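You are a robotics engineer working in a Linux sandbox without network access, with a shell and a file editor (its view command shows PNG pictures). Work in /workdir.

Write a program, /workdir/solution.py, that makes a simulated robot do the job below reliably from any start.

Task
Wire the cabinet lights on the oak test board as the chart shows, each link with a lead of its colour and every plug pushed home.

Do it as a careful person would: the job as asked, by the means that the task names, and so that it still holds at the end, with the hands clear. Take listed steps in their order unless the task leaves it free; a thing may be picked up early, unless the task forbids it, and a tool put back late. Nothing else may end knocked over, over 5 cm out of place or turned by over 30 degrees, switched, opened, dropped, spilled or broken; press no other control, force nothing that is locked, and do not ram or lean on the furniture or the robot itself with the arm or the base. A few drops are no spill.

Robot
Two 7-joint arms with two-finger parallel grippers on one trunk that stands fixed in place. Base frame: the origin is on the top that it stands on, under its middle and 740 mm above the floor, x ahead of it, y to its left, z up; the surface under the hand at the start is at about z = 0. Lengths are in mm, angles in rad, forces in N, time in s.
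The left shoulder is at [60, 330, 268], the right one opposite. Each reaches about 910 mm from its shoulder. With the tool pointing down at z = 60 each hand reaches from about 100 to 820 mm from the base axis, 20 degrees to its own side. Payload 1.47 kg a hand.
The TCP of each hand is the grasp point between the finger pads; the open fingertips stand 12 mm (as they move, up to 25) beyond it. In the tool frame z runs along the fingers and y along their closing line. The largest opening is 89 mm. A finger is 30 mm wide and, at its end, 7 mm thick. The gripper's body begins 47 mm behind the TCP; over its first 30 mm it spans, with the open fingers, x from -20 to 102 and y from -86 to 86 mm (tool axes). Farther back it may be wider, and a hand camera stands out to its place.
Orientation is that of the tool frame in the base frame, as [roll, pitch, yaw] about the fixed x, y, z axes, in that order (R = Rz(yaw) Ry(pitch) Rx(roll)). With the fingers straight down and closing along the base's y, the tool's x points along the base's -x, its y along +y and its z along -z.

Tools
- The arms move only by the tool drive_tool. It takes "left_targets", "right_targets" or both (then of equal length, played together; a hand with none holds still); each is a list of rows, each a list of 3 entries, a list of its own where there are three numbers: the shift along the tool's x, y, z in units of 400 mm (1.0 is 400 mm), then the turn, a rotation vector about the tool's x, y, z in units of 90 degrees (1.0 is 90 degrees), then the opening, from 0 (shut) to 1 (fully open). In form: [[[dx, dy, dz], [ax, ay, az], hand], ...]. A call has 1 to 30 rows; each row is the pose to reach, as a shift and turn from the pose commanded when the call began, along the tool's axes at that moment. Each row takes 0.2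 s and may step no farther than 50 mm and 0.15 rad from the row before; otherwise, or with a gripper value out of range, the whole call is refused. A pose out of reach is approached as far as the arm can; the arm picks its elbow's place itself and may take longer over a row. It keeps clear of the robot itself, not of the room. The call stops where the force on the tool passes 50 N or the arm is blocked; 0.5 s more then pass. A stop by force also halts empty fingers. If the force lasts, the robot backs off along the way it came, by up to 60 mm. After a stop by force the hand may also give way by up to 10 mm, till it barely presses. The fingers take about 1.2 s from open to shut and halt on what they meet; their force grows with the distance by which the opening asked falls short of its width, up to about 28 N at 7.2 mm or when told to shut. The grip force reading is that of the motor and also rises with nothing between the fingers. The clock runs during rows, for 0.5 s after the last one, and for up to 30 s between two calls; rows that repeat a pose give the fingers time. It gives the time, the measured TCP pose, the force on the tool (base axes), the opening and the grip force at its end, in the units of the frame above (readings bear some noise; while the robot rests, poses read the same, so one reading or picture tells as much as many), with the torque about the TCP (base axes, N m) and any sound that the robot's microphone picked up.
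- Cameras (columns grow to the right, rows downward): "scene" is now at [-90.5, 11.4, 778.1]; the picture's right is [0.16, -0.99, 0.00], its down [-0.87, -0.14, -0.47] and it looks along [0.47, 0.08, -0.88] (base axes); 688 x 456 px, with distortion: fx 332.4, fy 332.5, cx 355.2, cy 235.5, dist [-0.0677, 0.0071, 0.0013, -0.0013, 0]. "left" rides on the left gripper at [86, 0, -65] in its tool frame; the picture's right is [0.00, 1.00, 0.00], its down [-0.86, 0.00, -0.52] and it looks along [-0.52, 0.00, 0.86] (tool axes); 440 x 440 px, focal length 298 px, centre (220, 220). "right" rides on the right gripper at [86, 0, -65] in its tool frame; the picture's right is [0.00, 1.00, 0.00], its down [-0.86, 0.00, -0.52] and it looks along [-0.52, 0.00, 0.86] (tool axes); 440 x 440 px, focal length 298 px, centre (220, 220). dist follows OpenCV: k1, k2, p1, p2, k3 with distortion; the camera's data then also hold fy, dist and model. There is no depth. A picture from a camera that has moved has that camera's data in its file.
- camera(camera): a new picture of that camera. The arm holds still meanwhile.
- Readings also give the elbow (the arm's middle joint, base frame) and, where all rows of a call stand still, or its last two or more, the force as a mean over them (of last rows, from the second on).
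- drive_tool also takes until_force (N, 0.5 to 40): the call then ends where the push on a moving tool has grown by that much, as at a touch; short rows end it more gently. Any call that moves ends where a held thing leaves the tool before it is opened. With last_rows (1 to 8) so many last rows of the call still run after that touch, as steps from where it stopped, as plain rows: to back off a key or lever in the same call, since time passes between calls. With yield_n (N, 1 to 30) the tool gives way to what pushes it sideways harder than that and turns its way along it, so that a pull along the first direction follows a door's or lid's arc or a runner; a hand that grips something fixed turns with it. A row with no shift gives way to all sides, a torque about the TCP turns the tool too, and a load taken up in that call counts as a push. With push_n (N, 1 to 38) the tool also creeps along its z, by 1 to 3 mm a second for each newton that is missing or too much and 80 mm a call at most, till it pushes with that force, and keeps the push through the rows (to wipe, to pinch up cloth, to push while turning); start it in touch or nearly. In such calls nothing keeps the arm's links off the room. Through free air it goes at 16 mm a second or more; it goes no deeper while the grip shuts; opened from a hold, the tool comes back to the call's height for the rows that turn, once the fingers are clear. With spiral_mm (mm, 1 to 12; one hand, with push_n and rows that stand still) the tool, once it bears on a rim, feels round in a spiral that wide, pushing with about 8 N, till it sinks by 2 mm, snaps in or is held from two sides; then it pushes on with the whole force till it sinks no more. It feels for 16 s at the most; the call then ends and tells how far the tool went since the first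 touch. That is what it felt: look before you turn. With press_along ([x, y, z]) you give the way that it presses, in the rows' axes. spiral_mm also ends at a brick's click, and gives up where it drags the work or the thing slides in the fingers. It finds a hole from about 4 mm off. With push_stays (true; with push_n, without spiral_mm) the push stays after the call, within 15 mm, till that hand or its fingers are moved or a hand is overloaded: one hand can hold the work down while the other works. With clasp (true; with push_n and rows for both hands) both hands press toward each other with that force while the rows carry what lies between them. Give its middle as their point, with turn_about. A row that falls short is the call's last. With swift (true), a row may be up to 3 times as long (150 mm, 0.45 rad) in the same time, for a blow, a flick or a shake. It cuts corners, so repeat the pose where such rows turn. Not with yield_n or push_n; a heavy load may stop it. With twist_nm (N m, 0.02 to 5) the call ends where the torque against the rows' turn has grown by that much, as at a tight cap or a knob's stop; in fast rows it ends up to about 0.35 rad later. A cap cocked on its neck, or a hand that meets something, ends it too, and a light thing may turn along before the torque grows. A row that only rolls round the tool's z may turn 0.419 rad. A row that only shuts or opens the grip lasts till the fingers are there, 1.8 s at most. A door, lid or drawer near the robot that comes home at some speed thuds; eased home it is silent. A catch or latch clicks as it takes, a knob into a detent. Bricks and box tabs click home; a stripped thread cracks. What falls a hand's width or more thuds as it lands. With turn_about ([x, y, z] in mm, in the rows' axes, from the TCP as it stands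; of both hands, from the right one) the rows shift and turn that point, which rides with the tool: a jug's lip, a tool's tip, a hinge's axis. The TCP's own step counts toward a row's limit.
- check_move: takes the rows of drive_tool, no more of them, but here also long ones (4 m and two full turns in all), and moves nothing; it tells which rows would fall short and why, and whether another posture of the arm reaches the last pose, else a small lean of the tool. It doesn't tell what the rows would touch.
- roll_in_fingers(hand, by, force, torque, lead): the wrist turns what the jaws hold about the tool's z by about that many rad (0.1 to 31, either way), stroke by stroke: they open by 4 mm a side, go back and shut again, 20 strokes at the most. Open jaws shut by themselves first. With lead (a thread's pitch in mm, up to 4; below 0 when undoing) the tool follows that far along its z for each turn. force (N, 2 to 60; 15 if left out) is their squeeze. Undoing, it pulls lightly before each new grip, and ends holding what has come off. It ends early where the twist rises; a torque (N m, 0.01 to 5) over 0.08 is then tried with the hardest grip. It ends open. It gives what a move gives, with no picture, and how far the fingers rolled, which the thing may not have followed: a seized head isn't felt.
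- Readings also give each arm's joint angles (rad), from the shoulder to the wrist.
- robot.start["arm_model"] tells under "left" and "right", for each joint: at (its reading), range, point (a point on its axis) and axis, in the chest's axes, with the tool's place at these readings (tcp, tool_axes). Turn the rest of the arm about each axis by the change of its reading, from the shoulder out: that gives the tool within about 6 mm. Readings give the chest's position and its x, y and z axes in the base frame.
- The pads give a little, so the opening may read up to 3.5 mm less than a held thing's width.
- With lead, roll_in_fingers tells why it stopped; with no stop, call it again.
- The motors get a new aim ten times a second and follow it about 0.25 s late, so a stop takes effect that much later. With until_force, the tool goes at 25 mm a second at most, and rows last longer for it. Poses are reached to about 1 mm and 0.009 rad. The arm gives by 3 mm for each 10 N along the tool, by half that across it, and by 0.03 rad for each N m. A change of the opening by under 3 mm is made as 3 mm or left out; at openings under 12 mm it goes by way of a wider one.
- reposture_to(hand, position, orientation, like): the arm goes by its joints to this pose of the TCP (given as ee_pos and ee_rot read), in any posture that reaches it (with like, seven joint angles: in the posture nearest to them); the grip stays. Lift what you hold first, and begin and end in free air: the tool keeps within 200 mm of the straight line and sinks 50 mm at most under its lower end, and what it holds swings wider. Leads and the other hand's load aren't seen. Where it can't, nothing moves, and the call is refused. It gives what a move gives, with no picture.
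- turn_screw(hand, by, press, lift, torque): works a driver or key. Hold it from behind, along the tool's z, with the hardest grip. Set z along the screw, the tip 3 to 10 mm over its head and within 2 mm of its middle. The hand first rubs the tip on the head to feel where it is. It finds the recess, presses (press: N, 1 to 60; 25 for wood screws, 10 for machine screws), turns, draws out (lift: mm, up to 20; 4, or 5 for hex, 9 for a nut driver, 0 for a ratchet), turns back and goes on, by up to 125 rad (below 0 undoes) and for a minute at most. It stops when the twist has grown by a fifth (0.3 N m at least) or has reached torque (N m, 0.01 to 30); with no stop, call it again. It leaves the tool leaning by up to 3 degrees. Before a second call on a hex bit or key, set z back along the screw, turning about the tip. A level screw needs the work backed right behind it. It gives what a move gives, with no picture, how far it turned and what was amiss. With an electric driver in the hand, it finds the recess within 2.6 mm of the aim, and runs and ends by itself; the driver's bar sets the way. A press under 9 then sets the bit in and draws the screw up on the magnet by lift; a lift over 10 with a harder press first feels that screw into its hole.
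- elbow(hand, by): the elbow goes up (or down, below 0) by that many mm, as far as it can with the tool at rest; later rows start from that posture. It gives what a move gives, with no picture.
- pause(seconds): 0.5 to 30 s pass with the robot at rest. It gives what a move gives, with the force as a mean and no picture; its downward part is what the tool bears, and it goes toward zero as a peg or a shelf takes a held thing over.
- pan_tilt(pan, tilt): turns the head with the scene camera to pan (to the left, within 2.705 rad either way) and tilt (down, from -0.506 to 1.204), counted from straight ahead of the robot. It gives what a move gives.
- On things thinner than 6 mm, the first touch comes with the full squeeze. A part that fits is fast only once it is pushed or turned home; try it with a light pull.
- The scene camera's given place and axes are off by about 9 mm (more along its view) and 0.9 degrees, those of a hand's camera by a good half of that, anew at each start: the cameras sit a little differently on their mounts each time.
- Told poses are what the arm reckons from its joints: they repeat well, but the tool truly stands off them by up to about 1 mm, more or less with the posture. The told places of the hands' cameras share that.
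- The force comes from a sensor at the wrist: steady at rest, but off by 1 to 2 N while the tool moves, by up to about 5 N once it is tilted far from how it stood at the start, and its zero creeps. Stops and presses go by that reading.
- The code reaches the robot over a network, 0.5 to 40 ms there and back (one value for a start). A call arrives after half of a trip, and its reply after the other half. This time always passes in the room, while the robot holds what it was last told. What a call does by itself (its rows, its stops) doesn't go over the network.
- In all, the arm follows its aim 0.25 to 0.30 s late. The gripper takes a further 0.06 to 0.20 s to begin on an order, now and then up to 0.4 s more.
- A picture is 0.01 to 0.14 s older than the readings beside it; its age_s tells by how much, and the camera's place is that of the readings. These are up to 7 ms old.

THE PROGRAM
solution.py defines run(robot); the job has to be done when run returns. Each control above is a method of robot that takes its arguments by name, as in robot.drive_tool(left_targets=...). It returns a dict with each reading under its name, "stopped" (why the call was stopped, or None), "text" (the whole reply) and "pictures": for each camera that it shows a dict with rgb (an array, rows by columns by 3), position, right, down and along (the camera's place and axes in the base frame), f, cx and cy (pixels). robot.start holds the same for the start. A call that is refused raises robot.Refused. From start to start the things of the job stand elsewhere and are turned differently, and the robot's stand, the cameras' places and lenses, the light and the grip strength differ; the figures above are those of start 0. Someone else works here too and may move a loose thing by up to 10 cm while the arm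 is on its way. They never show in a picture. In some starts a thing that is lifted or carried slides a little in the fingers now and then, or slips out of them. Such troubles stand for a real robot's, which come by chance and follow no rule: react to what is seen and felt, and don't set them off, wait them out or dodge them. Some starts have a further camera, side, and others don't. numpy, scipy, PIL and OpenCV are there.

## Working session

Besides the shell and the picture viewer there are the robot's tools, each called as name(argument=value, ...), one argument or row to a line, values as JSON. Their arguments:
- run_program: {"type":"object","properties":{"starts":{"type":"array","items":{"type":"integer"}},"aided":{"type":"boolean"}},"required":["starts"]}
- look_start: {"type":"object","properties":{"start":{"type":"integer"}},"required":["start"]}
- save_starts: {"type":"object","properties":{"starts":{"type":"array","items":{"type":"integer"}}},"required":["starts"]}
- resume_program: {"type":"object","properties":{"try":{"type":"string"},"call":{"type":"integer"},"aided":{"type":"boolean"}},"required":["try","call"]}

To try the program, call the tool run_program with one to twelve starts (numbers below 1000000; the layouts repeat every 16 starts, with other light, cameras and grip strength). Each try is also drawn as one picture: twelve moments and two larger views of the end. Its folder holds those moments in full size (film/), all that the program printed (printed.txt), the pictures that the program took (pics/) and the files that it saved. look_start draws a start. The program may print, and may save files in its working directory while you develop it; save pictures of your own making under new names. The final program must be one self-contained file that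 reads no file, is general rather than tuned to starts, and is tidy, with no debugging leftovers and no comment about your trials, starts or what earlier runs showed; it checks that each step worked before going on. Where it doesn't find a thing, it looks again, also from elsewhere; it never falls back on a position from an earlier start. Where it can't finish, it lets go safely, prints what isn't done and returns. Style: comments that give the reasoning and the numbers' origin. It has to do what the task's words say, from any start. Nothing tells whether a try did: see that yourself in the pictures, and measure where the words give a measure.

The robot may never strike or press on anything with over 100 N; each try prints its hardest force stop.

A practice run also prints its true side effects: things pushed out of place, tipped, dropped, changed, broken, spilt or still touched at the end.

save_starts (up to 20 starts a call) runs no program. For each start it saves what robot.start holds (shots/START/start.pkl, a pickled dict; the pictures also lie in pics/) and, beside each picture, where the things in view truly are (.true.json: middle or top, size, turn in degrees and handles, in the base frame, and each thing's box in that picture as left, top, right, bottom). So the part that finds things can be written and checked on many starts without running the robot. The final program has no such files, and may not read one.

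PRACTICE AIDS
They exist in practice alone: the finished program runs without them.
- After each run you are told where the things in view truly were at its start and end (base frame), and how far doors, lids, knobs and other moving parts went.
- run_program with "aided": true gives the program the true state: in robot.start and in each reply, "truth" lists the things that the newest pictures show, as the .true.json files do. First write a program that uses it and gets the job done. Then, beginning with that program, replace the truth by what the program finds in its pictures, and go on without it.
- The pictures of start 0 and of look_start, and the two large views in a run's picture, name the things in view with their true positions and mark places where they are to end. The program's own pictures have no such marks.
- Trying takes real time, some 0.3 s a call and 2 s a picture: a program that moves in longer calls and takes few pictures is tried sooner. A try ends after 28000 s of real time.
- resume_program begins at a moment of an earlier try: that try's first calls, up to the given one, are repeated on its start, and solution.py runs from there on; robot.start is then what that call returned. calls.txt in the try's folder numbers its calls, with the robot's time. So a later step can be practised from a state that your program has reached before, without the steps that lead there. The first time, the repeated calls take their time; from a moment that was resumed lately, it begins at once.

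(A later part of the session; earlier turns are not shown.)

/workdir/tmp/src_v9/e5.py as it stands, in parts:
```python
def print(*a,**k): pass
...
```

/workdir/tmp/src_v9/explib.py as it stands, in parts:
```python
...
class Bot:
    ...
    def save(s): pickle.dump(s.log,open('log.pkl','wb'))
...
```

run_program(
  starts=[484,485,487,488,489,490,491,492,494,495,480,481],
)

```text
start 484: the program ran to its end; ended at 885 s after 531 calls; force stops 0; side effects: none; picture: runs/052_start484/film.png
truly, at the start (base frame, mm): yellow lead middle [233.0, 336.0, 3.0]; yellow plug middle [342.0, 394.0, 7.0], turned -76.0 degrees; yellow plug middle [356.0, 336.0, 7.0], turned -76.0 degrees; red lead middle [220.0, 189.0, 3.0]; red plug middle [326.0, 253.0, 7.0], turned -74.0 degrees; red plug middle [338.0, 193.0, 7.0], turned -77.0 degrees; red lead middle [264.0, 156.0, 4.0]; red plug middle [384.0, 131.0, 6.0], turned -119.0 degrees; red plug middle [356.0, 77.0, 6.0], turned -113.0 degrees; black lead middle [208.0, -26.0, 3.0]; black plug middle [323.0, 20.0, 7.0], turned -82.0 degrees; black plug middle [331.0, -39.0, 7.0], turned -82.0 degrees; black lead middle [292.0, -104.0, 3.0]; black plug middle [412.0, -76.0, 7.0], turned -91.0 degrees; black plug middle [411.0, -136.0, 7.0], turned -91.0 degrees; black lead middle [256.0, -310.0, 3.0]
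truly, at the end (base frame, mm): yellow lead middle [323.0, 325.0, 19.0]; yellow plug middle [428.0, 440.0, 36.0], turned -90.0 degrees; yellow plug middle [428.0, 211.0, 36.0], turned -90.0 degrees; red lead middle [313.0, 234.0, 17.0]; red plug middle [426.0, 305.0, 36.0], turned -90.0 degrees; red plug middle [426.0, 165.0, 36.0], turned -90.0 degrees; red lead middle [315.0, 35.0, 19.0]; red plug middle [426.0, 119.0, 36.0], turned -90.0 degrees; red plug middle [426.0, -49.0, 36.0], turned -90.0 degrees; black lead middle [312.0, -28.0, 18.0]; black plug middle [428.0, 35.0, 36.0], turned -90.0 degrees; black plug middle [428.0, -93.0, 36.0], turned -90.0 degrees; black lead middle [311.0, -227.0, 17.0]; black plug middle [428.0, -181.0, 36.0], turned -90.0 degrees; black plug middle [428.0, -268.0, 36.0], turned -90.0 degrees; black lead middle [323.0, -255.0, 22.0]
All links are plugged as the chart shows.

start 485: the program ran to its end; ended at 819 s after 497 calls; force stops 0; side effects: none; picture: runs/052_start485/film.png
truly, at the start (base frame, mm): yellow lead middle [343.0, 307.0, 3.0]; yellow plug middle [440.0, 384.0, 7.0], turned -64.0 degrees; yellow plug middle [464.0, 329.0, 7.0], turned -66.0 degrees; red lead middle [261.0, 263.0, 4.0]; red plug middle [373.0, 215.0, 7.0], turned -121.0 degrees; red plug middle [341.0, 175.0, 7.0], turned -125.0 degrees; red lead middle [336.0, 74.0, 3.0]; red plug middle [441.0, 135.0, 7.0], turned -74.0 degrees; red plug middle [458.0, 78.0, 7.0], turned -74.0 degrees; black lead middle [266.0, -68.0, 3.0]; black plug middle [374.0, -8.0, 7.0], turned -75.0 degrees; black plug middle [389.0, -66.0, 7.0], turned -75.0 degrees; black lead middle [289.0, -160.0, 4.0]; black plug middle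 [411.0, -130.0, 7.0], turned -89.0 degrees; black plug middle [407.0, -190.0, 6.0], turned -90.0 degrees; black lead middle [250.0, -233.0, 4.0]
truly, at the end (base frame, mm): yellow lead middle [373.0, 324.0, 19.0]; yellow plug middle [478.0, 440.0, 36.0], turned -90.0 degrees; yellow plug middle [478.0, 211.0, 36.0], turned -90.0 degrees; red lead middle [363.0, 234.0, 17.0]; red plug middle [476.0, 305.0, 35.0], turned -91.0 degrees; red plug middle [476.0, 165.0, 36.0], turned -90.0 degrees; red lead middle [365.0, 35.0, 19.0]; red plug middle [476.0, 119.0, 36.0], turned -90.0 degrees; red plug middle [476.0, -49.0, 36.0], turned -91.0 degrees; black lead middle [362.0, -27.0, 17.0]; black plug middle [478.0, 35.0, 36.0], turned -90.0 degrees; black plug middle [478.0, -93.0, 36.0], turned -90.0 degrees; black lead middle [360.0, -229.0, 17.0]; black plug middle [478.0, -181.0, 36.0], turned -90.0 degrees; black plug middle [478.0, -268.0, 36.0], turned -90.0 degrees; black lead middle [374.0, -253.0, 20.0]
All links are plugged as the chart shows.

start 487: the program ran to its end; ended at 769 s after 472 calls; force stops 0; side effects: none; picture: runs/052_start487/film.png
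truly, at the start (base frame, mm): yellow lead middle [288.0, 390.0, 3.0]; yellow plug middle [393.0, 454.0, 7.0], turned -73.0 degrees; yellow plug middle [411.0, 396.0, 7.0], turned -73.0 degrees; red lead middle [311.0, 262.0, 3.0]; red plug middle [433.0, 265.0, 7.0], turned -103.0 degrees; red plug middle [419.0, 206.0, 7.0], turned -103.0 degrees; red lead middle [271.0, 141.0, 3.0]; red plug middle [391.0, 158.0, 7.0], turned -96.0 degrees; red plug middle [385.0, 99.0, 7.0], turned -96.0 degrees; black lead middle [275.0, -20.0, 4.0]; black plug middle [378.0, 49.0, 7.0], turned -70.0 degrees; black plug middle [396.0, -5.0, 7.0], turned -70.0 degrees; black lead middle [315.0, -64.0, 4.0]; black plug middle [438.0, -59.0, 6.0], turned -100.0 degrees; black plug middle [425.0, -117.0, 6.0], turned -102.0 degrees; black lead middle [280.0, -235.0, 3.0]
truly, at the end (base frame, mm): yellow lead middle [374.0, 376.0, 19.0]; yellow plug middle [478.0, 490.0, 36.0], turned -90.0 degrees; yellow plug middle [478.0, 261.0, 36.0], turned -90.0 degrees; red lead middle [363.0, 284.0, 16.0]; red plug middle [476.0, 355.0, 35.0], turned -90.0 degrees; red plug middle [476.0, 215.0, 36.0], turned -90.0 degrees; red lead middle [365.0, 85.0, 19.0]; red plug middle [476.0, 169.0, 36.0], turned -90.0 degrees; red plug middle [476.0, 0.0, 36.0], turned -88.0 degrees; black lead middle [362.0, 20.0, 17.0]; black plug middle [478.0, 85.0, 36.0], turned -90.0 degrees; black plug middle [478.0, -43.0, 36.0], turned -90.0 degrees; black lead middle [361.0, -169.0, 18.0]; black plug middle [478.0, -131.0, 36.0], turned -90.0 degrees; black plug middle [478.0, -218.0, 36.0], turned -90.0 degrees; black lead middle [373.0, -204.0, 22.0]
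All links are plugged as the chart shows.

start 488: the program ran to its end; ended at 766 s after 466 calls; force stops 0; side effects: none; picture: runs/052_start488/film.png
truly, at the start (base frame, mm): yellow lead middle [275.0, 384.0, 3.0]; yellow plug middle [393.0, 348.0, 7.0], turned -121.0 degrees; yellow plug middle [362.0, 297.0, 7.0], turned -121.0 degrees; red lead middle [194.0, 178.0, 3.0]; red plug middle [300.0, 237.0, 7.0], turned -75.0 degrees; red plug middle [315.0, 179.0, 7.0], turned -75.0 degrees; red lead middle [230.0, 51.0, 3.0]; red plug middle [331.0, 101.0, 7.0], turned -78.0 degrees; red plug middle [357.0, 56.0, 7.0], turned -79.0 degrees; black lead middle [282.0, -29.0, 3.0]; black plug middle [405.0, -24.0, 7.0], turned -102.0 degrees; black plug middle [394.0, -82.0, 7.0], turned -102.0 degrees; black lead middle [199.0, -21.0, 4.0]; black plug middle [315.0, -44.0, 6.0], turned -114.0 degrees; black plug middle [302.0, -97.0, 6.0], turned -118.0 degrees; black lead middle [288.0, -274.0, 3.0]
truly, at the end (base frame, mm): yellow lead middle [323.0, 325.0, 19.0]; yellow plug middle [428.0, 440.0, 36.0], turned -90.0 degrees; yellow plug middle [428.0, 211.0, 36.0], turned -91.0 degrees; red lead middle [313.0, 234.0, 17.0]; red plug middle [426.0, 305.0, 36.0], turned -91.0 degrees; red plug middle [426.0, 165.0, 36.0], turned -91.0 degrees; red lead middle [315.0, 35.0, 19.0]; red plug middle [426.0, 119.0, 36.0], turned -91.0 degrees; red plug middle [426.0, -49.0, 36.0], turned -90.0 degrees; black lead middle [312.0, -31.0, 18.0]; black plug middle [428.0, 35.0, 36.0], turned -91.0 degrees; black plug middle [428.0, -93.0, 36.0], turned -90.0 degrees; black lead middle [310.0, -227.0, 18.0]; black plug middle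 [428.0, -181.0, 36.0], turned -90.0 degrees; black plug middle [428.0, -268.0, 36.0], turned -90.0 degrees; black lead middle [324.0, -254.0, 18.0]
All links are plugged as the chart shows.

start 489: the program ran to its end; ended at 798 s after 490 calls; force stops 0; side effects: none; picture: runs/052_start489/film.png
truly, at the start (base frame, mm): yellow lead middle [266.0, 252.0, 3.0]; yellow plug middle [388.0, 241.0, 7.0], turned -109.0 degrees; yellow plug middle [369.0, 184.0, 7.0], turned -109.0 degrees; red lead middle [332.0, 98.0, 3.0]; red plug middle [447.0, 137.0, 7.0], turned -86.0 degrees; red plug middle [452.0, 77.0, 7.0], turned -86.0 degrees; red lead middle [309.0, 5.0, 3.0]; red plug middle [430.0, 7.0, 7.0], turned -103.0 degrees; red plug middle [416.0, -52.0, 7.0], turned -103.0 degrees; black lead middle [266.0, -154.0, 3.0]; black plug middle [383.0, -115.0, 7.0], turned -86.0 degrees; black plug middle [387.0, -175.0, 7.0], turned -86.0 degrees; black lead middle [235.0, -234.0, 4.0]; black plug middle [361.0, -223.0, 7.0], turned -97.0 degrees; black plug middle [346.0, -284.0, 7.0], turned -100.0 degrees; black lead middle [310.0, -270.0, 3.0]
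truly, at the end (base frame, mm): yellow lead middle [373.0, 225.0, 19.0]; yellow plug middle [478.0, 340.0, 36.0], turned -90.0 degrees; yellow plug middle [478.0, 111.0, 36.0], turned -90.0 degrees; red lead middle [363.0, 134.0, 16.0]; red plug middle [476.0, 205.0, 36.0], turned -90.0 degrees; red plug middle [476.0, 65.0, 36.0], turned -89.0 degrees; red lead middle [365.0, -65.0, 19.0]; red plug middle [476.0, 19.0, 36.0], turned -89.0 degrees; red plug middle [476.0, -149.0, 36.0], turned -90.0 degrees; black lead middle [362.0, -130.0, 17.0]; black plug middle [478.0, -65.0, 36.0], turned -91.0 degrees; black plug middle [478.0, -193.0, 36.0], turned -90.0 degrees; black lead middle [360.0, -326.0, 18.0]; black plug middle [478.0, -281.0, 36.0], turned -90.0 degrees; black plug middle [478.0, -368.0, 36.0], turned -90.0 degrees; black lead middle [374.0, -353.0, 18.0]
All links are plugged as the chart shows.

start 490: the program ran to its end; ended at 859 s after 515 calls; force stops 0; side effects: none; picture: runs/052_start490/film.png
truly, at the start (base frame, mm): yellow lead middle [332.0, 289.0, 3.0]; yellow plug middle [445.0, 240.0, 7.0], turned -128.0 degrees; yellow plug middle [409.0, 192.0, 7.0], turned -128.0 degrees; red lead middle [315.0, 81.0, 3.0]; red plug middle [427.0, 128.0, 7.0], turned -82.0 degrees; red plug middle [436.0, 69.0, 7.0], turned -82.0 degrees; red lead middle [345.0, -81.0, 3.0]; red plug middle [439.0, -4.0, 7.0], turned -65.0 degrees; red plug middle [465.0, -58.0, 7.0], turned -65.0 degrees; black lead middle [309.0, -181.0, 3.0]; black plug middle [417.0, -121.0, 7.0], turned -75.0 degrees; black plug middle [432.0, -179.0, 7.0], turned -75.0 degrees; black lead middle [334.0, -311.0, 4.0]; black plug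 middle [428.0, -232.0, 6.0], turned -64.0 degrees; black plug middle [455.0, -285.0, 6.0], turned -61.0 degrees; black lead middle [311.0, -332.0, 6.0]
truly, at the end (base frame, mm): yellow lead middle [373.0, 226.0, 19.0]; yellow plug middle [478.0, 340.0, 36.0], turned -90.0 degrees; yellow plug middle [478.0, 111.0, 36.0], turned -90.0 degrees; red lead middle [363.0, 134.0, 17.0]; red plug middle [476.0, 205.0, 36.0], turned -90.0 degrees; red plug middle [476.0, 65.0, 36.0], turned -90.0 degrees; red lead middle [364.0, -65.0, 20.0]; red plug middle [476.0, 18.0, 36.0], turned -89.0 degrees; red plug middle [476.0, -149.0, 36.0], turned -91.0 degrees; black lead middle [362.0, -127.0, 17.0]; black plug middle [478.0, -65.0, 36.0], turned -91.0 degrees; black plug middle [478.0, -193.0, 36.0], turned -90.0 degrees; black lead middle [360.0, -321.0, 19.0]; black plug middle [478.0, -281.0, 36.0], turned -90.0 degrees; black plug middle [478.0, -368.0, 36.0], turned -91.0 degrees; black lead middle [373.0, -353.0, 20.0]
All links are plugged as the chart shows.

start 491: the program ran to its end; ended at 840 s after 549 calls; force stops 0; side effects: none; picture: runs/052_start491/film.png
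truly, at the start (base frame, mm): yellow lead middle [274.0, 333.0, 3.0]; yellow plug middle [396.0, 315.0, 7.0], turned -113.0 degrees; yellow plug middle [373.0, 259.0, 7.0], turned -113.0 degrees; red lead middle [293.0, 209.0, 3.0]; red plug middle [413.0, 188.0, 7.0], turned -114.0 degrees; red plug middle [388.0, 133.0, 7.0], turned -114.0 degrees; red lead middle [275.0, -18.0, 3.0]; red plug middle [388.0, 27.0, 7.0], turned -83.0 degrees; red plug middle [395.0, -33.0, 7.0], turned -83.0 degrees; black lead middle [279.0, -106.0, 4.0]; black plug middle [402.0, -119.0, 7.0], turned -116.0 degrees; black plug middle [376.0, -173.0, 7.0], turned -116.0 degrees; black lead middle [173.0, -167.0, 3.0]; black plug middle [290.0, -128.0, 7.0], turned -86.0 degrees; black plug middle [294.0, -188.0, 7.0], turned -86.0 degrees; black lead middle [283.0, -391.0, 3.0]
truly, at the end (base frame, mm): yellow lead middle [323.0, 226.0, 20.0]; yellow plug middle [428.0, 340.0, 36.0], turned -90.0 degrees; yellow plug middle [428.0, 111.0, 36.0], turned -90.0 degrees; red lead middle [313.0, 137.0, 17.0]; red plug middle [426.0, 205.0, 36.0], turned -90.0 degrees; red plug middle [426.0, 65.0, 36.0], turned -90.0 degrees; red lead middle [315.0, -66.0, 19.0]; red plug middle [426.0, 19.0, 36.0], turned -90.0 degrees; red plug middle [426.0, -149.0, 36.0], turned -90.0 degrees; black lead middle [313.0, -137.0, 17.0]; black plug middle [428.0, -65.0, 36.0], turned -90.0 degrees; black plug middle [428.0, -193.0, 36.0], turned -90.0 degrees; black lead middle [310.0, -326.0, 18.0]; black plug middle [428.0, -281.0, 36.0], turned -90.0 degrees; black plug middle [428.0, -368.0, 36.0], turned -90.0 degrees; black lead middle [324.0, -355.0, 18.0]
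All links are plugged as the chart shows.

start 492: the program ran to its end; ended at 870 s after 558 calls; force stops 0; side effects: none; picture: runs/052_start492/film.png
truly, at the start (base frame, mm): yellow lead middle [211.0, 229.0, 3.0]; yellow plug middle [331.0, 256.0, 7.0], turned -91.0 degrees; yellow plug middle [329.0, 196.0, 7.0], turned -91.0 degrees; red lead middle [283.0, 101.0, 4.0]; red plug middle [390.0, 157.0, 6.0], turned -77.0 degrees; red plug middle [405.0, 99.0, 6.0], turned -76.0 degrees; red lead middle [228.0, 63.0, 3.0]; red plug middle [345.0, 34.0, 7.0], turned -118.0 degrees; red plug middle [319.0, -19.0, 7.0], turned -118.0 degrees; black lead middle [267.0, -105.0, 3.0]; black plug middle [393.0, -106.0, 7.0], turned -100.0 degrees; black plug middle [377.0, -138.0, 7.0], turned -92.0 degrees; black lead middle [282.0, -186.0, 4.0]; black plug middle [400.0, -223.0, 6.0], turned -121.0 degrees; black plug middle [368.0, -274.0, 6.0], turned -122.0 degrees; black lead middle [308.0, -452.0, 3.0]
truly, at the end (base frame, mm): yellow lead middle [323.0, 226.0, 19.0]; yellow plug middle [428.0, 340.0, 36.0], turned -90.0 degrees; yellow plug middle [428.0, 111.0, 36.0], turned -90.0 degrees; red lead middle [313.0, 134.0, 17.0]; red plug middle [426.0, 205.0, 36.0], turned -91.0 degrees; red plug middle [426.0, 65.0, 36.0], turned -90.0 degrees; red lead middle [315.0, -65.0, 20.0]; red plug middle [426.0, 19.0, 36.0], turned -90.0 degrees; red plug middle [426.0, -149.0, 36.0], turned -90.0 degrees; black lead middle [312.0, -128.0, 17.0]; black plug middle [428.0, -65.0, 36.0], turned -90.0 degrees; black plug middle [428.0, -193.0, 36.0], turned -89.0 degrees; black lead middle [310.0, -326.0, 17.0]; black plug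 middle [428.0, -281.0, 36.0], turned -90.0 degrees; black plug middle [428.0, -368.0, 36.0], turned -90.0 degrees; black lead middle [323.0, -354.0, 21.0]
All links are plugged as the chart shows.

start 494: the program ran to its end; ended at 734 s after 447 calls; force stops 0; side effects: none; picture: runs/052_start494/film.png
truly, at the start (base frame, mm): yellow lead middle [212.0, 180.0, 3.0]; yellow plug middle [325.0, 230.0, 7.0], turned -80.0 degrees; yellow plug middle [335.0, 170.0, 7.0], turned -80.0 degrees; red lead middle [216.0, 101.0, 3.0]; red plug middle [336.0, 114.0, 7.0], turned -96.0 degrees; red plug middle [329.0, 56.0, 7.0], turned -104.0 degrees; red lead middle [297.0, 12.0, 3.0]; red plug middle [418.0, 0.0, 7.0], turned -110.0 degrees; red plug middle [397.0, -56.0, 7.0], turned -110.0 degrees; black lead middle [308.0, -193.0, 3.0]; black plug middle [413.0, -127.0, 7.0], turned -72.0 degrees; black plug middle [431.0, -184.0, 7.0], turned -72.0 degrees; black lead middle [228.0, -254.0, 4.0]; black plug middle [334.0, -191.0, 6.0], turned -72.0 degrees; black plug middle [351.0, -249.0, 7.0], turned -74.0 degrees; black lead middle [296.0, -356.0, 3.0]
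truly, at the end (base frame, mm): yellow lead middle [374.0, 225.0, 18.0]; yellow plug middle [478.0, 340.0, 36.0], turned -90.0 degrees; yellow plug middle [478.0, 111.0, 36.0], turned -90.0 degrees; red lead middle [363.0, 136.0, 18.0]; red plug middle [476.0, 205.0, 36.0], turned -91.0 degrees; red plug middle [476.0, 65.0, 36.0], turned -89.0 degrees; red lead middle [365.0, -65.0, 18.0]; red plug middle [476.0, 19.0, 36.0], turned -89.0 degrees; red plug middle [476.0, -149.0, 36.0], turned -90.0 degrees; black lead middle [362.0, -127.0, 17.0]; black plug middle [478.0, -65.0, 36.0], turned -91.0 degrees; black plug middle [478.0, -193.0, 36.0], turned -90.0 degrees; black lead middle [360.0, -327.0, 17.0]; black plug middle [478.0, -281.0, 36.0], turned -90.0 degrees; black plug middle [478.0, -368.0, 36.0], turned -90.0 degrees; black lead middle [373.0, -354.0, 22.0]
All links are plugged as the chart shows.

start 495: the program ran to its end; ended at 884 s after 561 calls; force stops 0; side effects: none; picture: runs/052_start495/film.png
truly, at the start (base frame, mm): yellow lead middle [278.0, 374.0, 3.0]; yellow plug middle [400.0, 356.0, 7.0], turned -112.0 degrees; yellow plug middle [377.0, 300.0, 7.0], turned -112.0 degrees; red lead middle [216.0, 172.0, 4.0]; red plug middle [327.0, 221.0, 7.0], turned -79.0 degrees; red plug middle [338.0, 164.0, 7.0], turned -83.0 degrees; red lead middle [322.0, 146.0, 3.0]; red plug middle [442.0, 160.0, 7.0], turned -98.0 degrees; red plug middle [434.0, 101.0, 7.0], turned -98.0 degrees; black lead middle [305.0, -90.0, 4.0]; black plug middle [399.0, -1.0, 6.0], turned -55.0 degrees; black plug middle [417.0, -60.0, 6.0], turned -59.0 degrees; black lead middle [278.0, -96.0, 5.0]; black plug middle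 [404.0, -106.0, 7.0], turned -107.0 degrees; black plug middle [377.0, -165.0, 6.0], turned -117.0 degrees; black lead middle [328.0, -370.0, 3.0]
truly, at the end (base frame, mm): yellow lead middle [374.0, 325.0, 18.0]; yellow plug middle [478.0, 440.0, 36.0], turned -90.0 degrees; yellow plug middle [478.0, 211.0, 36.0], turned -90.0 degrees; red lead middle [362.0, 236.0, 17.0]; red plug middle [476.0, 305.0, 36.0], turned -91.0 degrees; red plug middle [476.0, 165.0, 35.0], turned -90.0 degrees; red lead middle [365.0, 34.0, 19.0]; red plug middle [476.0, 119.0, 36.0], turned -90.0 degrees; red plug middle [476.0, -49.0, 36.0], turned -90.0 degrees; black lead middle [362.0, -27.0, 17.0]; black plug middle [478.0, 35.0, 36.0], turned -90.0 degrees; black plug middle [478.0, -93.0, 36.0], turned -90.0 degrees; black lead middle [361.0, -227.0, 17.0]; black plug middle [478.0, -181.0, 36.0], turned -90.0 degrees; black plug middle [478.0, -268.0, 36.0], turned -90.0 degrees; black lead middle [373.0, -253.0, 22.0]
All links are plugged as the chart shows.

start 480: the program ran to its end; ended at 786 s after 475 calls; force stops 0; side effects: none; picture: runs/052_start480/film.png
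truly, at the start (base frame, mm): yellow lead middle [256.0, 277.0, 4.0]; yellow plug middle [353.0, 353.0, 7.0], turned -65.0 degrees; yellow plug middle [377.0, 299.0, 7.0], turned -70.0 degrees; red lead middle [321.0, 256.0, 3.0]; red plug middle [443.0, 240.0, 7.0], turned -109.0 degrees; red plug middle [418.0, 184.0, 7.0], turned -109.0 degrees; red lead middle [280.0, 109.0, 3.0]; red plug middle [401.0, 124.0, 7.0], turned -96.0 degrees; red plug middle [392.0, 65.0, 7.0], turned -94.0 degrees; black lead middle [314.0, 37.0, 4.0]; black plug middle [430.0, -5.0, 7.0], turned -123.0 degrees; black plug middle [396.0, -55.0, 7.0], turned -126.0 degrees; black lead middle [333.0, -206.0, 3.0]; black plug middle [432.0, -133.0, 7.0], turned -68.0 degrees; black plug middle [455.0, -189.0, 7.0], turned -68.0 degrees; black lead middle [262.0, -313.0, 3.0]
truly, at the end (base frame, mm): yellow lead middle [373.0, 324.0, 19.0]; yellow plug middle [478.0, 440.0, 36.0], turned -90.0 degrees; yellow plug middle [478.0, 211.0, 36.0], turned -90.0 degrees; red lead middle [363.0, 233.0, 17.0]; red plug middle [476.0, 305.0, 35.0], turned -91.0 degrees; red plug middle [476.0, 165.0, 36.0], turned -90.0 degrees; red lead middle [365.0, 34.0, 19.0]; red plug middle [476.0, 119.0, 36.0], turned -90.0 degrees; red plug middle [476.0, -49.0, 36.0], turned -90.0 degrees; black lead middle [362.0, -28.0, 18.0]; black plug middle [478.0, 35.0, 36.0], turned -90.0 degrees; black plug middle [478.0, -93.0, 36.0], turned -90.0 degrees; black lead middle [361.0, -227.0, 17.0]; black plug middle [478.0, -181.0, 36.0], turned -90.0 degrees; black plug middle [478.0, -268.0, 36.0], turned -90.0 degrees; black lead middle [373.0, -255.0, 22.0]
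All links are plugged as the chart shows.

start 481: the program ran to its end; ended at 834 s after 524 calls; force stops 0; side effects: none; picture: runs/052_start481/film.png
truly, at the start (base frame, mm): yellow lead middle [284.0, 321.0, 3.0]; yellow plug middle [400.0, 279.0, 7.0], turned -124.0 degrees; yellow plug middle [367.0, 229.0, 7.0], turned -124.0 degrees; red lead middle [233.0, 53.0, 3.0]; red plug middle [338.0, 113.0, 7.0], turned -74.0 degrees; red plug middle [355.0, 55.0, 7.0], turned -74.0 degrees; red lead middle [298.0, -58.0, 3.0]; red plug middle [404.0, 2.0, 7.0], turned -75.0 degrees; red plug middle [420.0, -56.0, 7.0], turned -75.0 degrees; black lead middle [272.0, -145.0, 4.0]; black plug middle [391.0, -110.0, 7.0], turned -88.0 degrees; black plug middle [391.0, -168.0, 7.0], turned -89.0 degrees; black lead middle [268.0, -207.0, 4.0]; black plug middle [391.0, -215.0, 6.0], turned -104.0 degrees; black plug middle [375.0, -268.0, 7.0], turned -110.0 degrees; black lead middle [259.0, -388.0, 3.0]
truly, at the end (base frame, mm): yellow lead middle [373.0, 225.0, 19.0]; yellow plug middle [478.0, 340.0, 36.0], turned -90.0 degrees; yellow plug middle [478.0, 111.0, 36.0], turned -90.0 degrees; red lead middle [363.0, 135.0, 16.0]; red plug middle [476.0, 205.0, 36.0], turned -90.0 degrees; red plug middle [476.0, 65.0, 35.0], turned -89.0 degrees; red lead middle [365.0, -66.0, 18.0]; red plug middle [476.0, 19.0, 36.0], turned -90.0 degrees; red plug middle [476.0, -149.0, 36.0], turned -90.0 degrees; black lead middle [362.0, -130.0, 18.0]; black plug middle [478.0, -65.0, 36.0], turned -90.0 degrees; black plug middle [478.0, -193.0, 36.0], turned -90.0 degrees; black lead middle [360.0, -327.0, 17.0]; black plug middle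 [478.0, -281.0, 36.0], turned -90.0 degrees; black plug middle [478.0, -368.0, 36.0], turned -90.0 degrees; black lead middle [373.0, -354.0, 22.0]
All links are plugged as the chart shows.
```

```bash
cd /workdir && md5sum solution.py && wc -l solution.py && ls runs | tail -20 && ls runs/052_start484
```

```text
5cec86c5cc358a26c0c8e967bc6af4d5  solution.py
1927 solution.py
044_start335
045_start325
046_start325
047_start325
048_start325
049_start325
050_start325
051_start325
052_start480
052_start481
052_start484
052_start485
052_start487
052_start488
052_start489
052_start490
052_start491
052_start492
052_start494
052_start495
calls.txt
film
film.png
pics
printed.txt
solution.py
```

View /workdir/runs/052_start484/film.png

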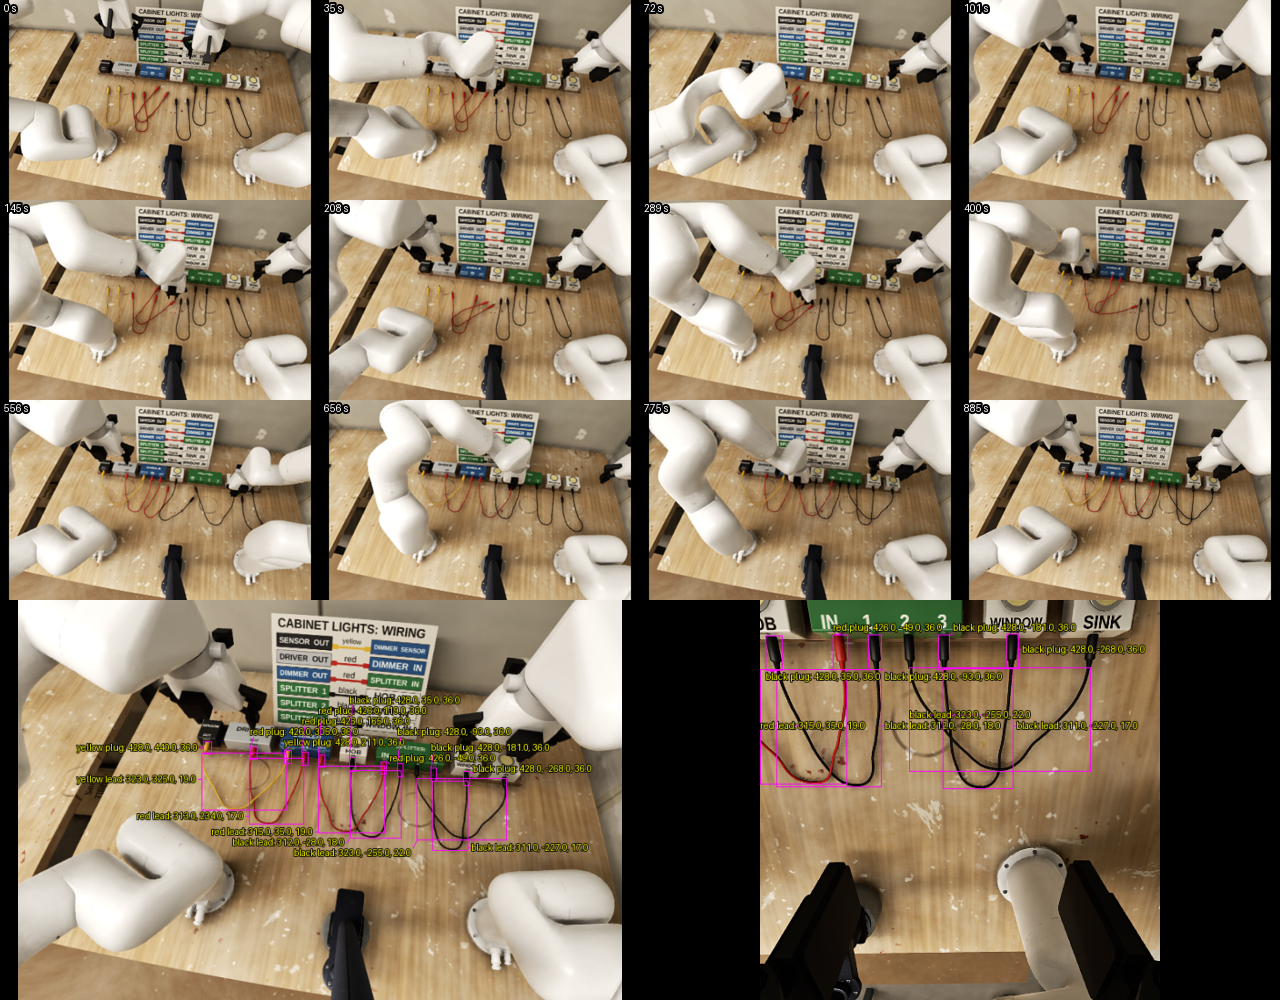

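```bash
cd /workdir && ls runs/052_start484/film; for d in runs/052_start*; do echo "== $d"; cmp $d/solution.py solution.py; tail -8 $d/printed.txt; done
```

```text
00_0s.png
01_35s.png
02_72s.png
03_101s.png
04_145s.png
05_208s.png
06_289s.png
07_400s.png
08_556s.png
09_656s.png
10_775s.png
11_885s.png
== runs/052_start480
All links are plugged as the chart shows.
== runs/052_start481
All links are plugged as the chart shows.
== runs/052_start484
All links are plugged as the chart shows.
== runs/052_start485
All links are plugged as the chart shows.
== runs/052_start487
All links are plugged as the chart shows.
== runs/052_start488
All links are plugged as the chart shows.
== runs/052_start489
All links are plugged as the chart shows.
== runs/052_start490
All links are plugged as the chart shows.
== runs/052_start491
All links are plugged as the chart shows.
== runs/052_start492
All links are plugged as the chart shows.
== runs/052_start494
All links are plugged as the chart shows.
== runs/052_start495
All links are plugged as the chart shows.
```

```bash
cd /workdir && python3 -c "
from PIL import Image, ImageDraw
import glob
ds=sorted(glob.glob('runs/052_start*'))
tiles=[]
for d in ds:
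    f=sorted(glob.glob(d+'/film/11_*.png'))[0]
    im=Image.open(f).convert('RGB')
    print(d,im.size)
    w,h=im.size
    c=im.crop((int(w*.2),int(h*.0),int(w*.95),int(h*.75))).resize((774,513),Image.LANCZOS)
    ImageDraw.Draw(c).text((5,5),d[-3:],fill=(255,0,0))
    tiles.append(c)
for k in range(3):
    m=Image.new('RGB',(1548,1026))
    for i,t in enumerate(tiles[4*k:4*k+4]): m.paste(t,((i%2)*774,(i//2)*513))
    m.save(f'tmp/end_{k}.png')
"
```

```text
runs/052_start480 (640, 400)
runs/052_start481 (640, 400)
runs/052_start484 (640, 400)
runs/052_start485 (640, 400)
runs/052_start487 (640, 400)
runs/052_start488 (640, 400)
runs/052_start489 (640, 400)
runs/052_start490 (640, 400)
runs/052_start491 (640, 400)
runs/052_start492 (640, 400)
runs/052_start494 (640, 400)
runs/052_start495 (640, 400)
```

View /workdir/tmp/end_0.png

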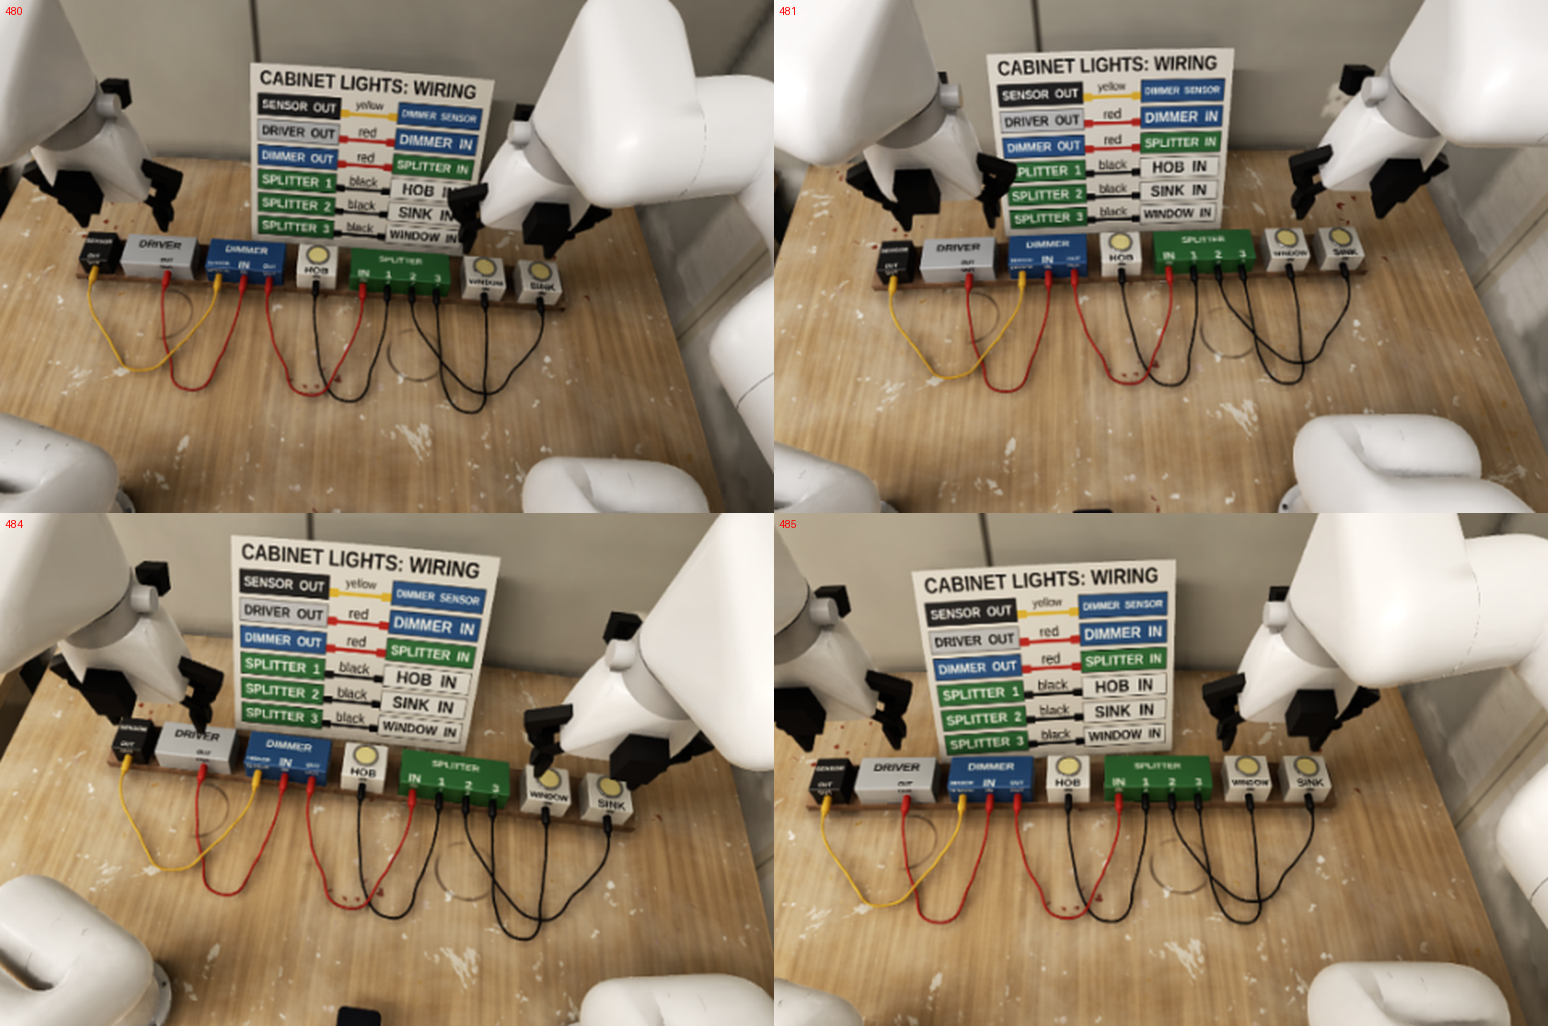

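View /workdir/tmp/end_1.png

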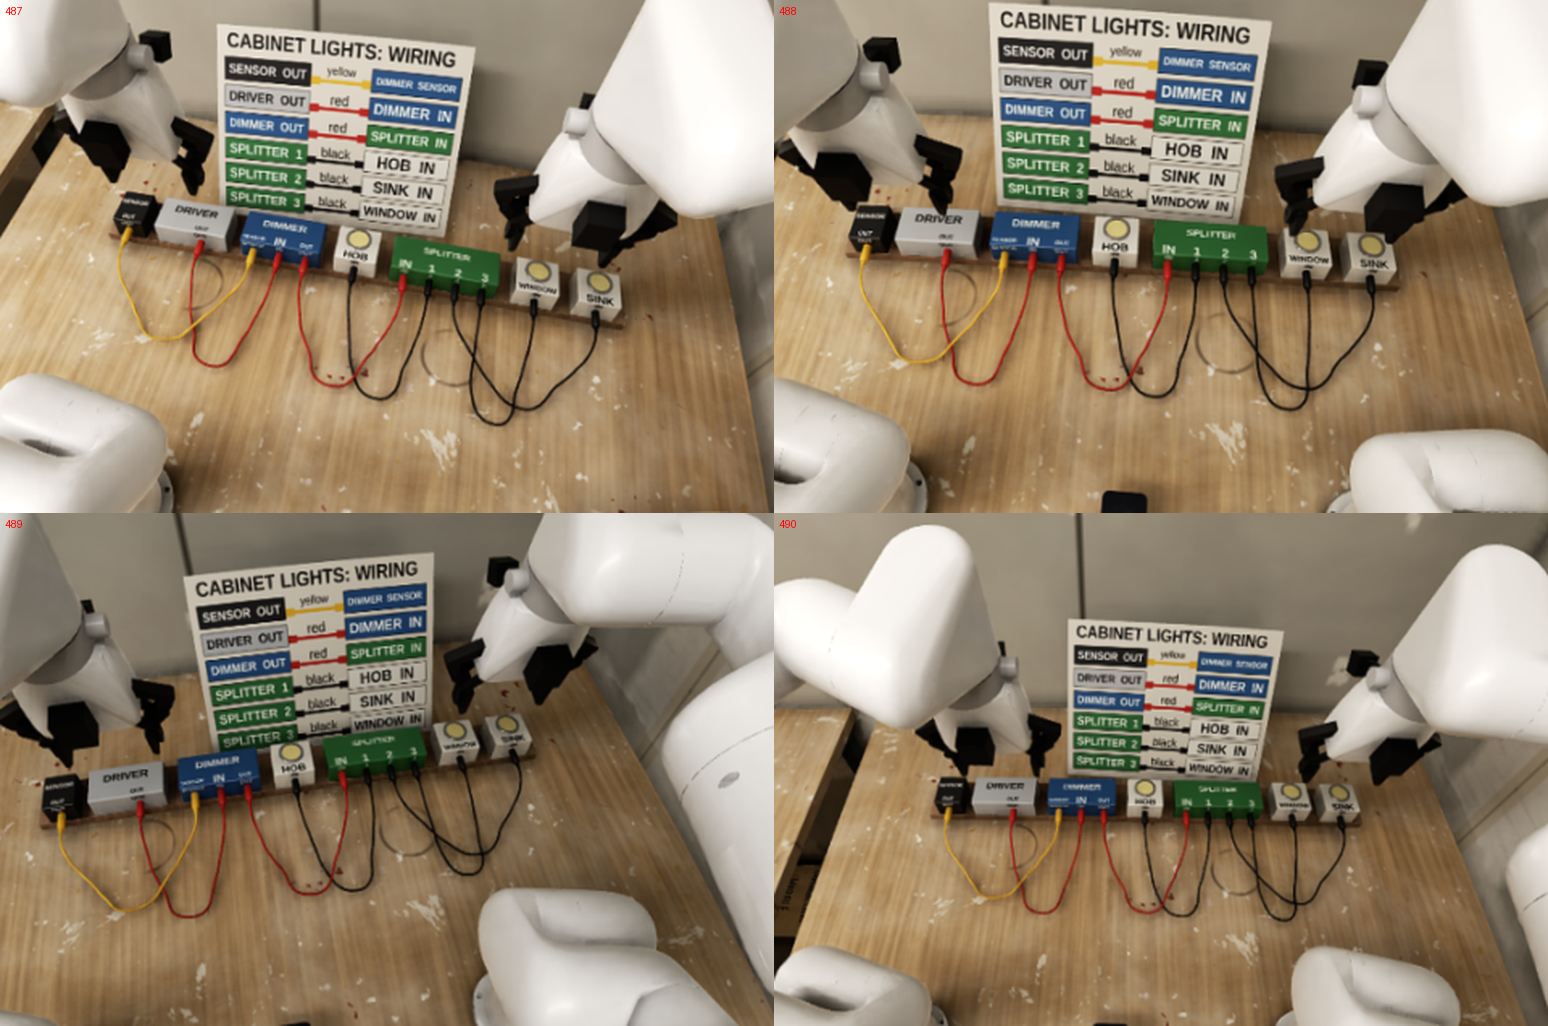

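View /workdir/tmp/end_2.png

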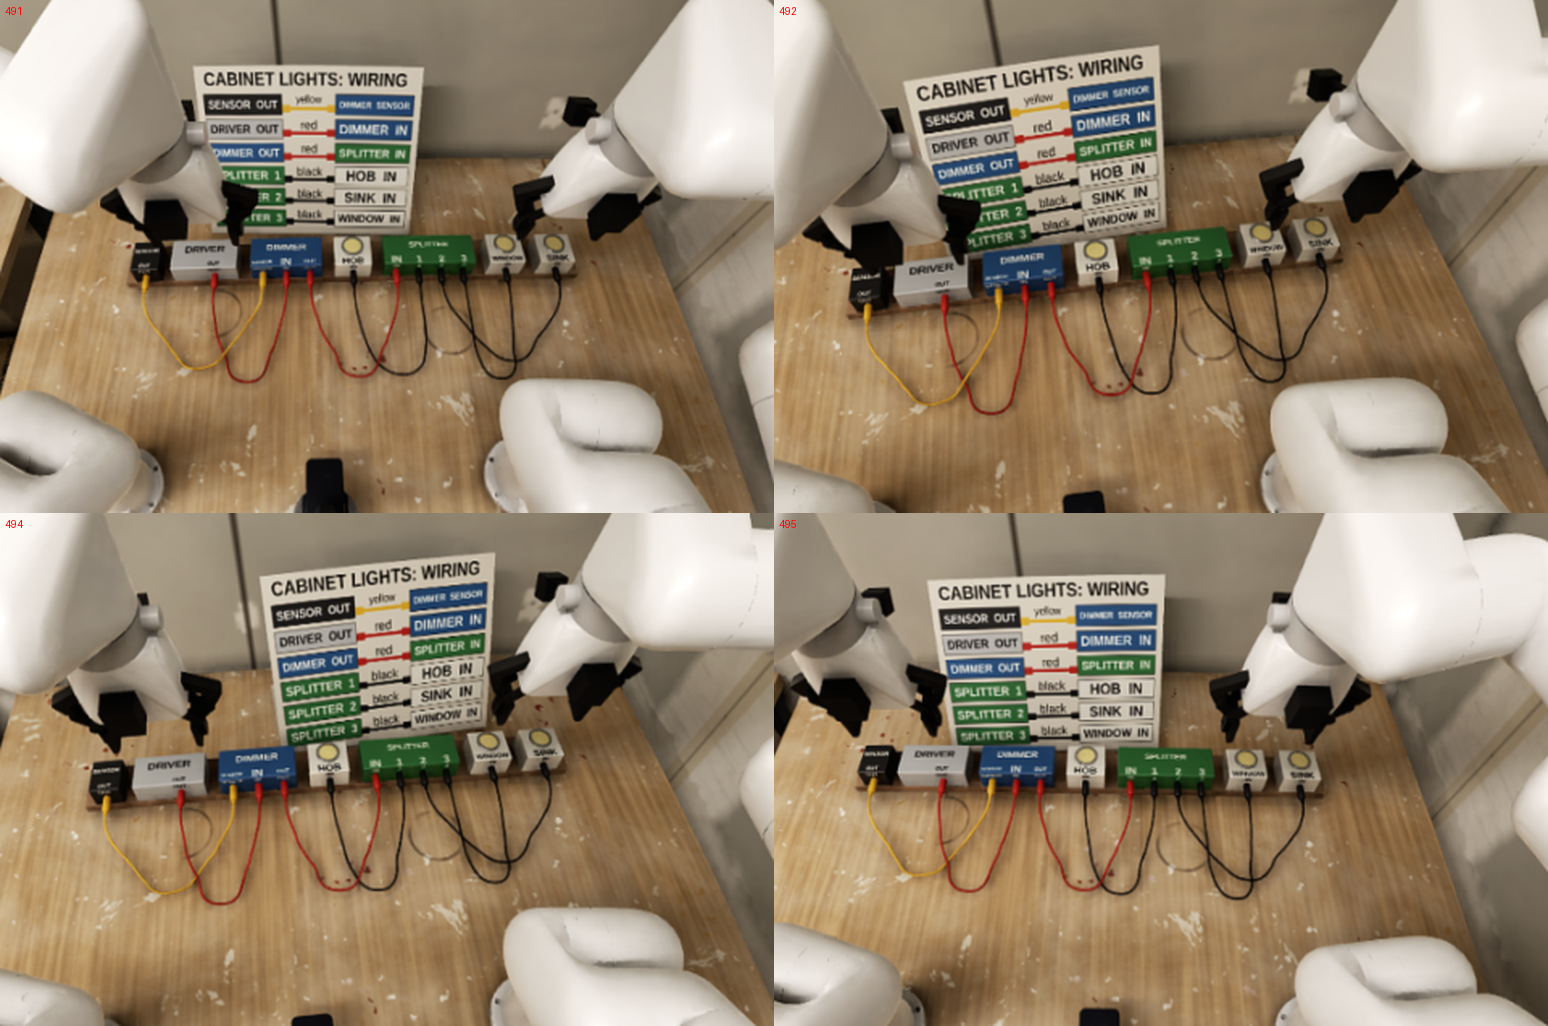

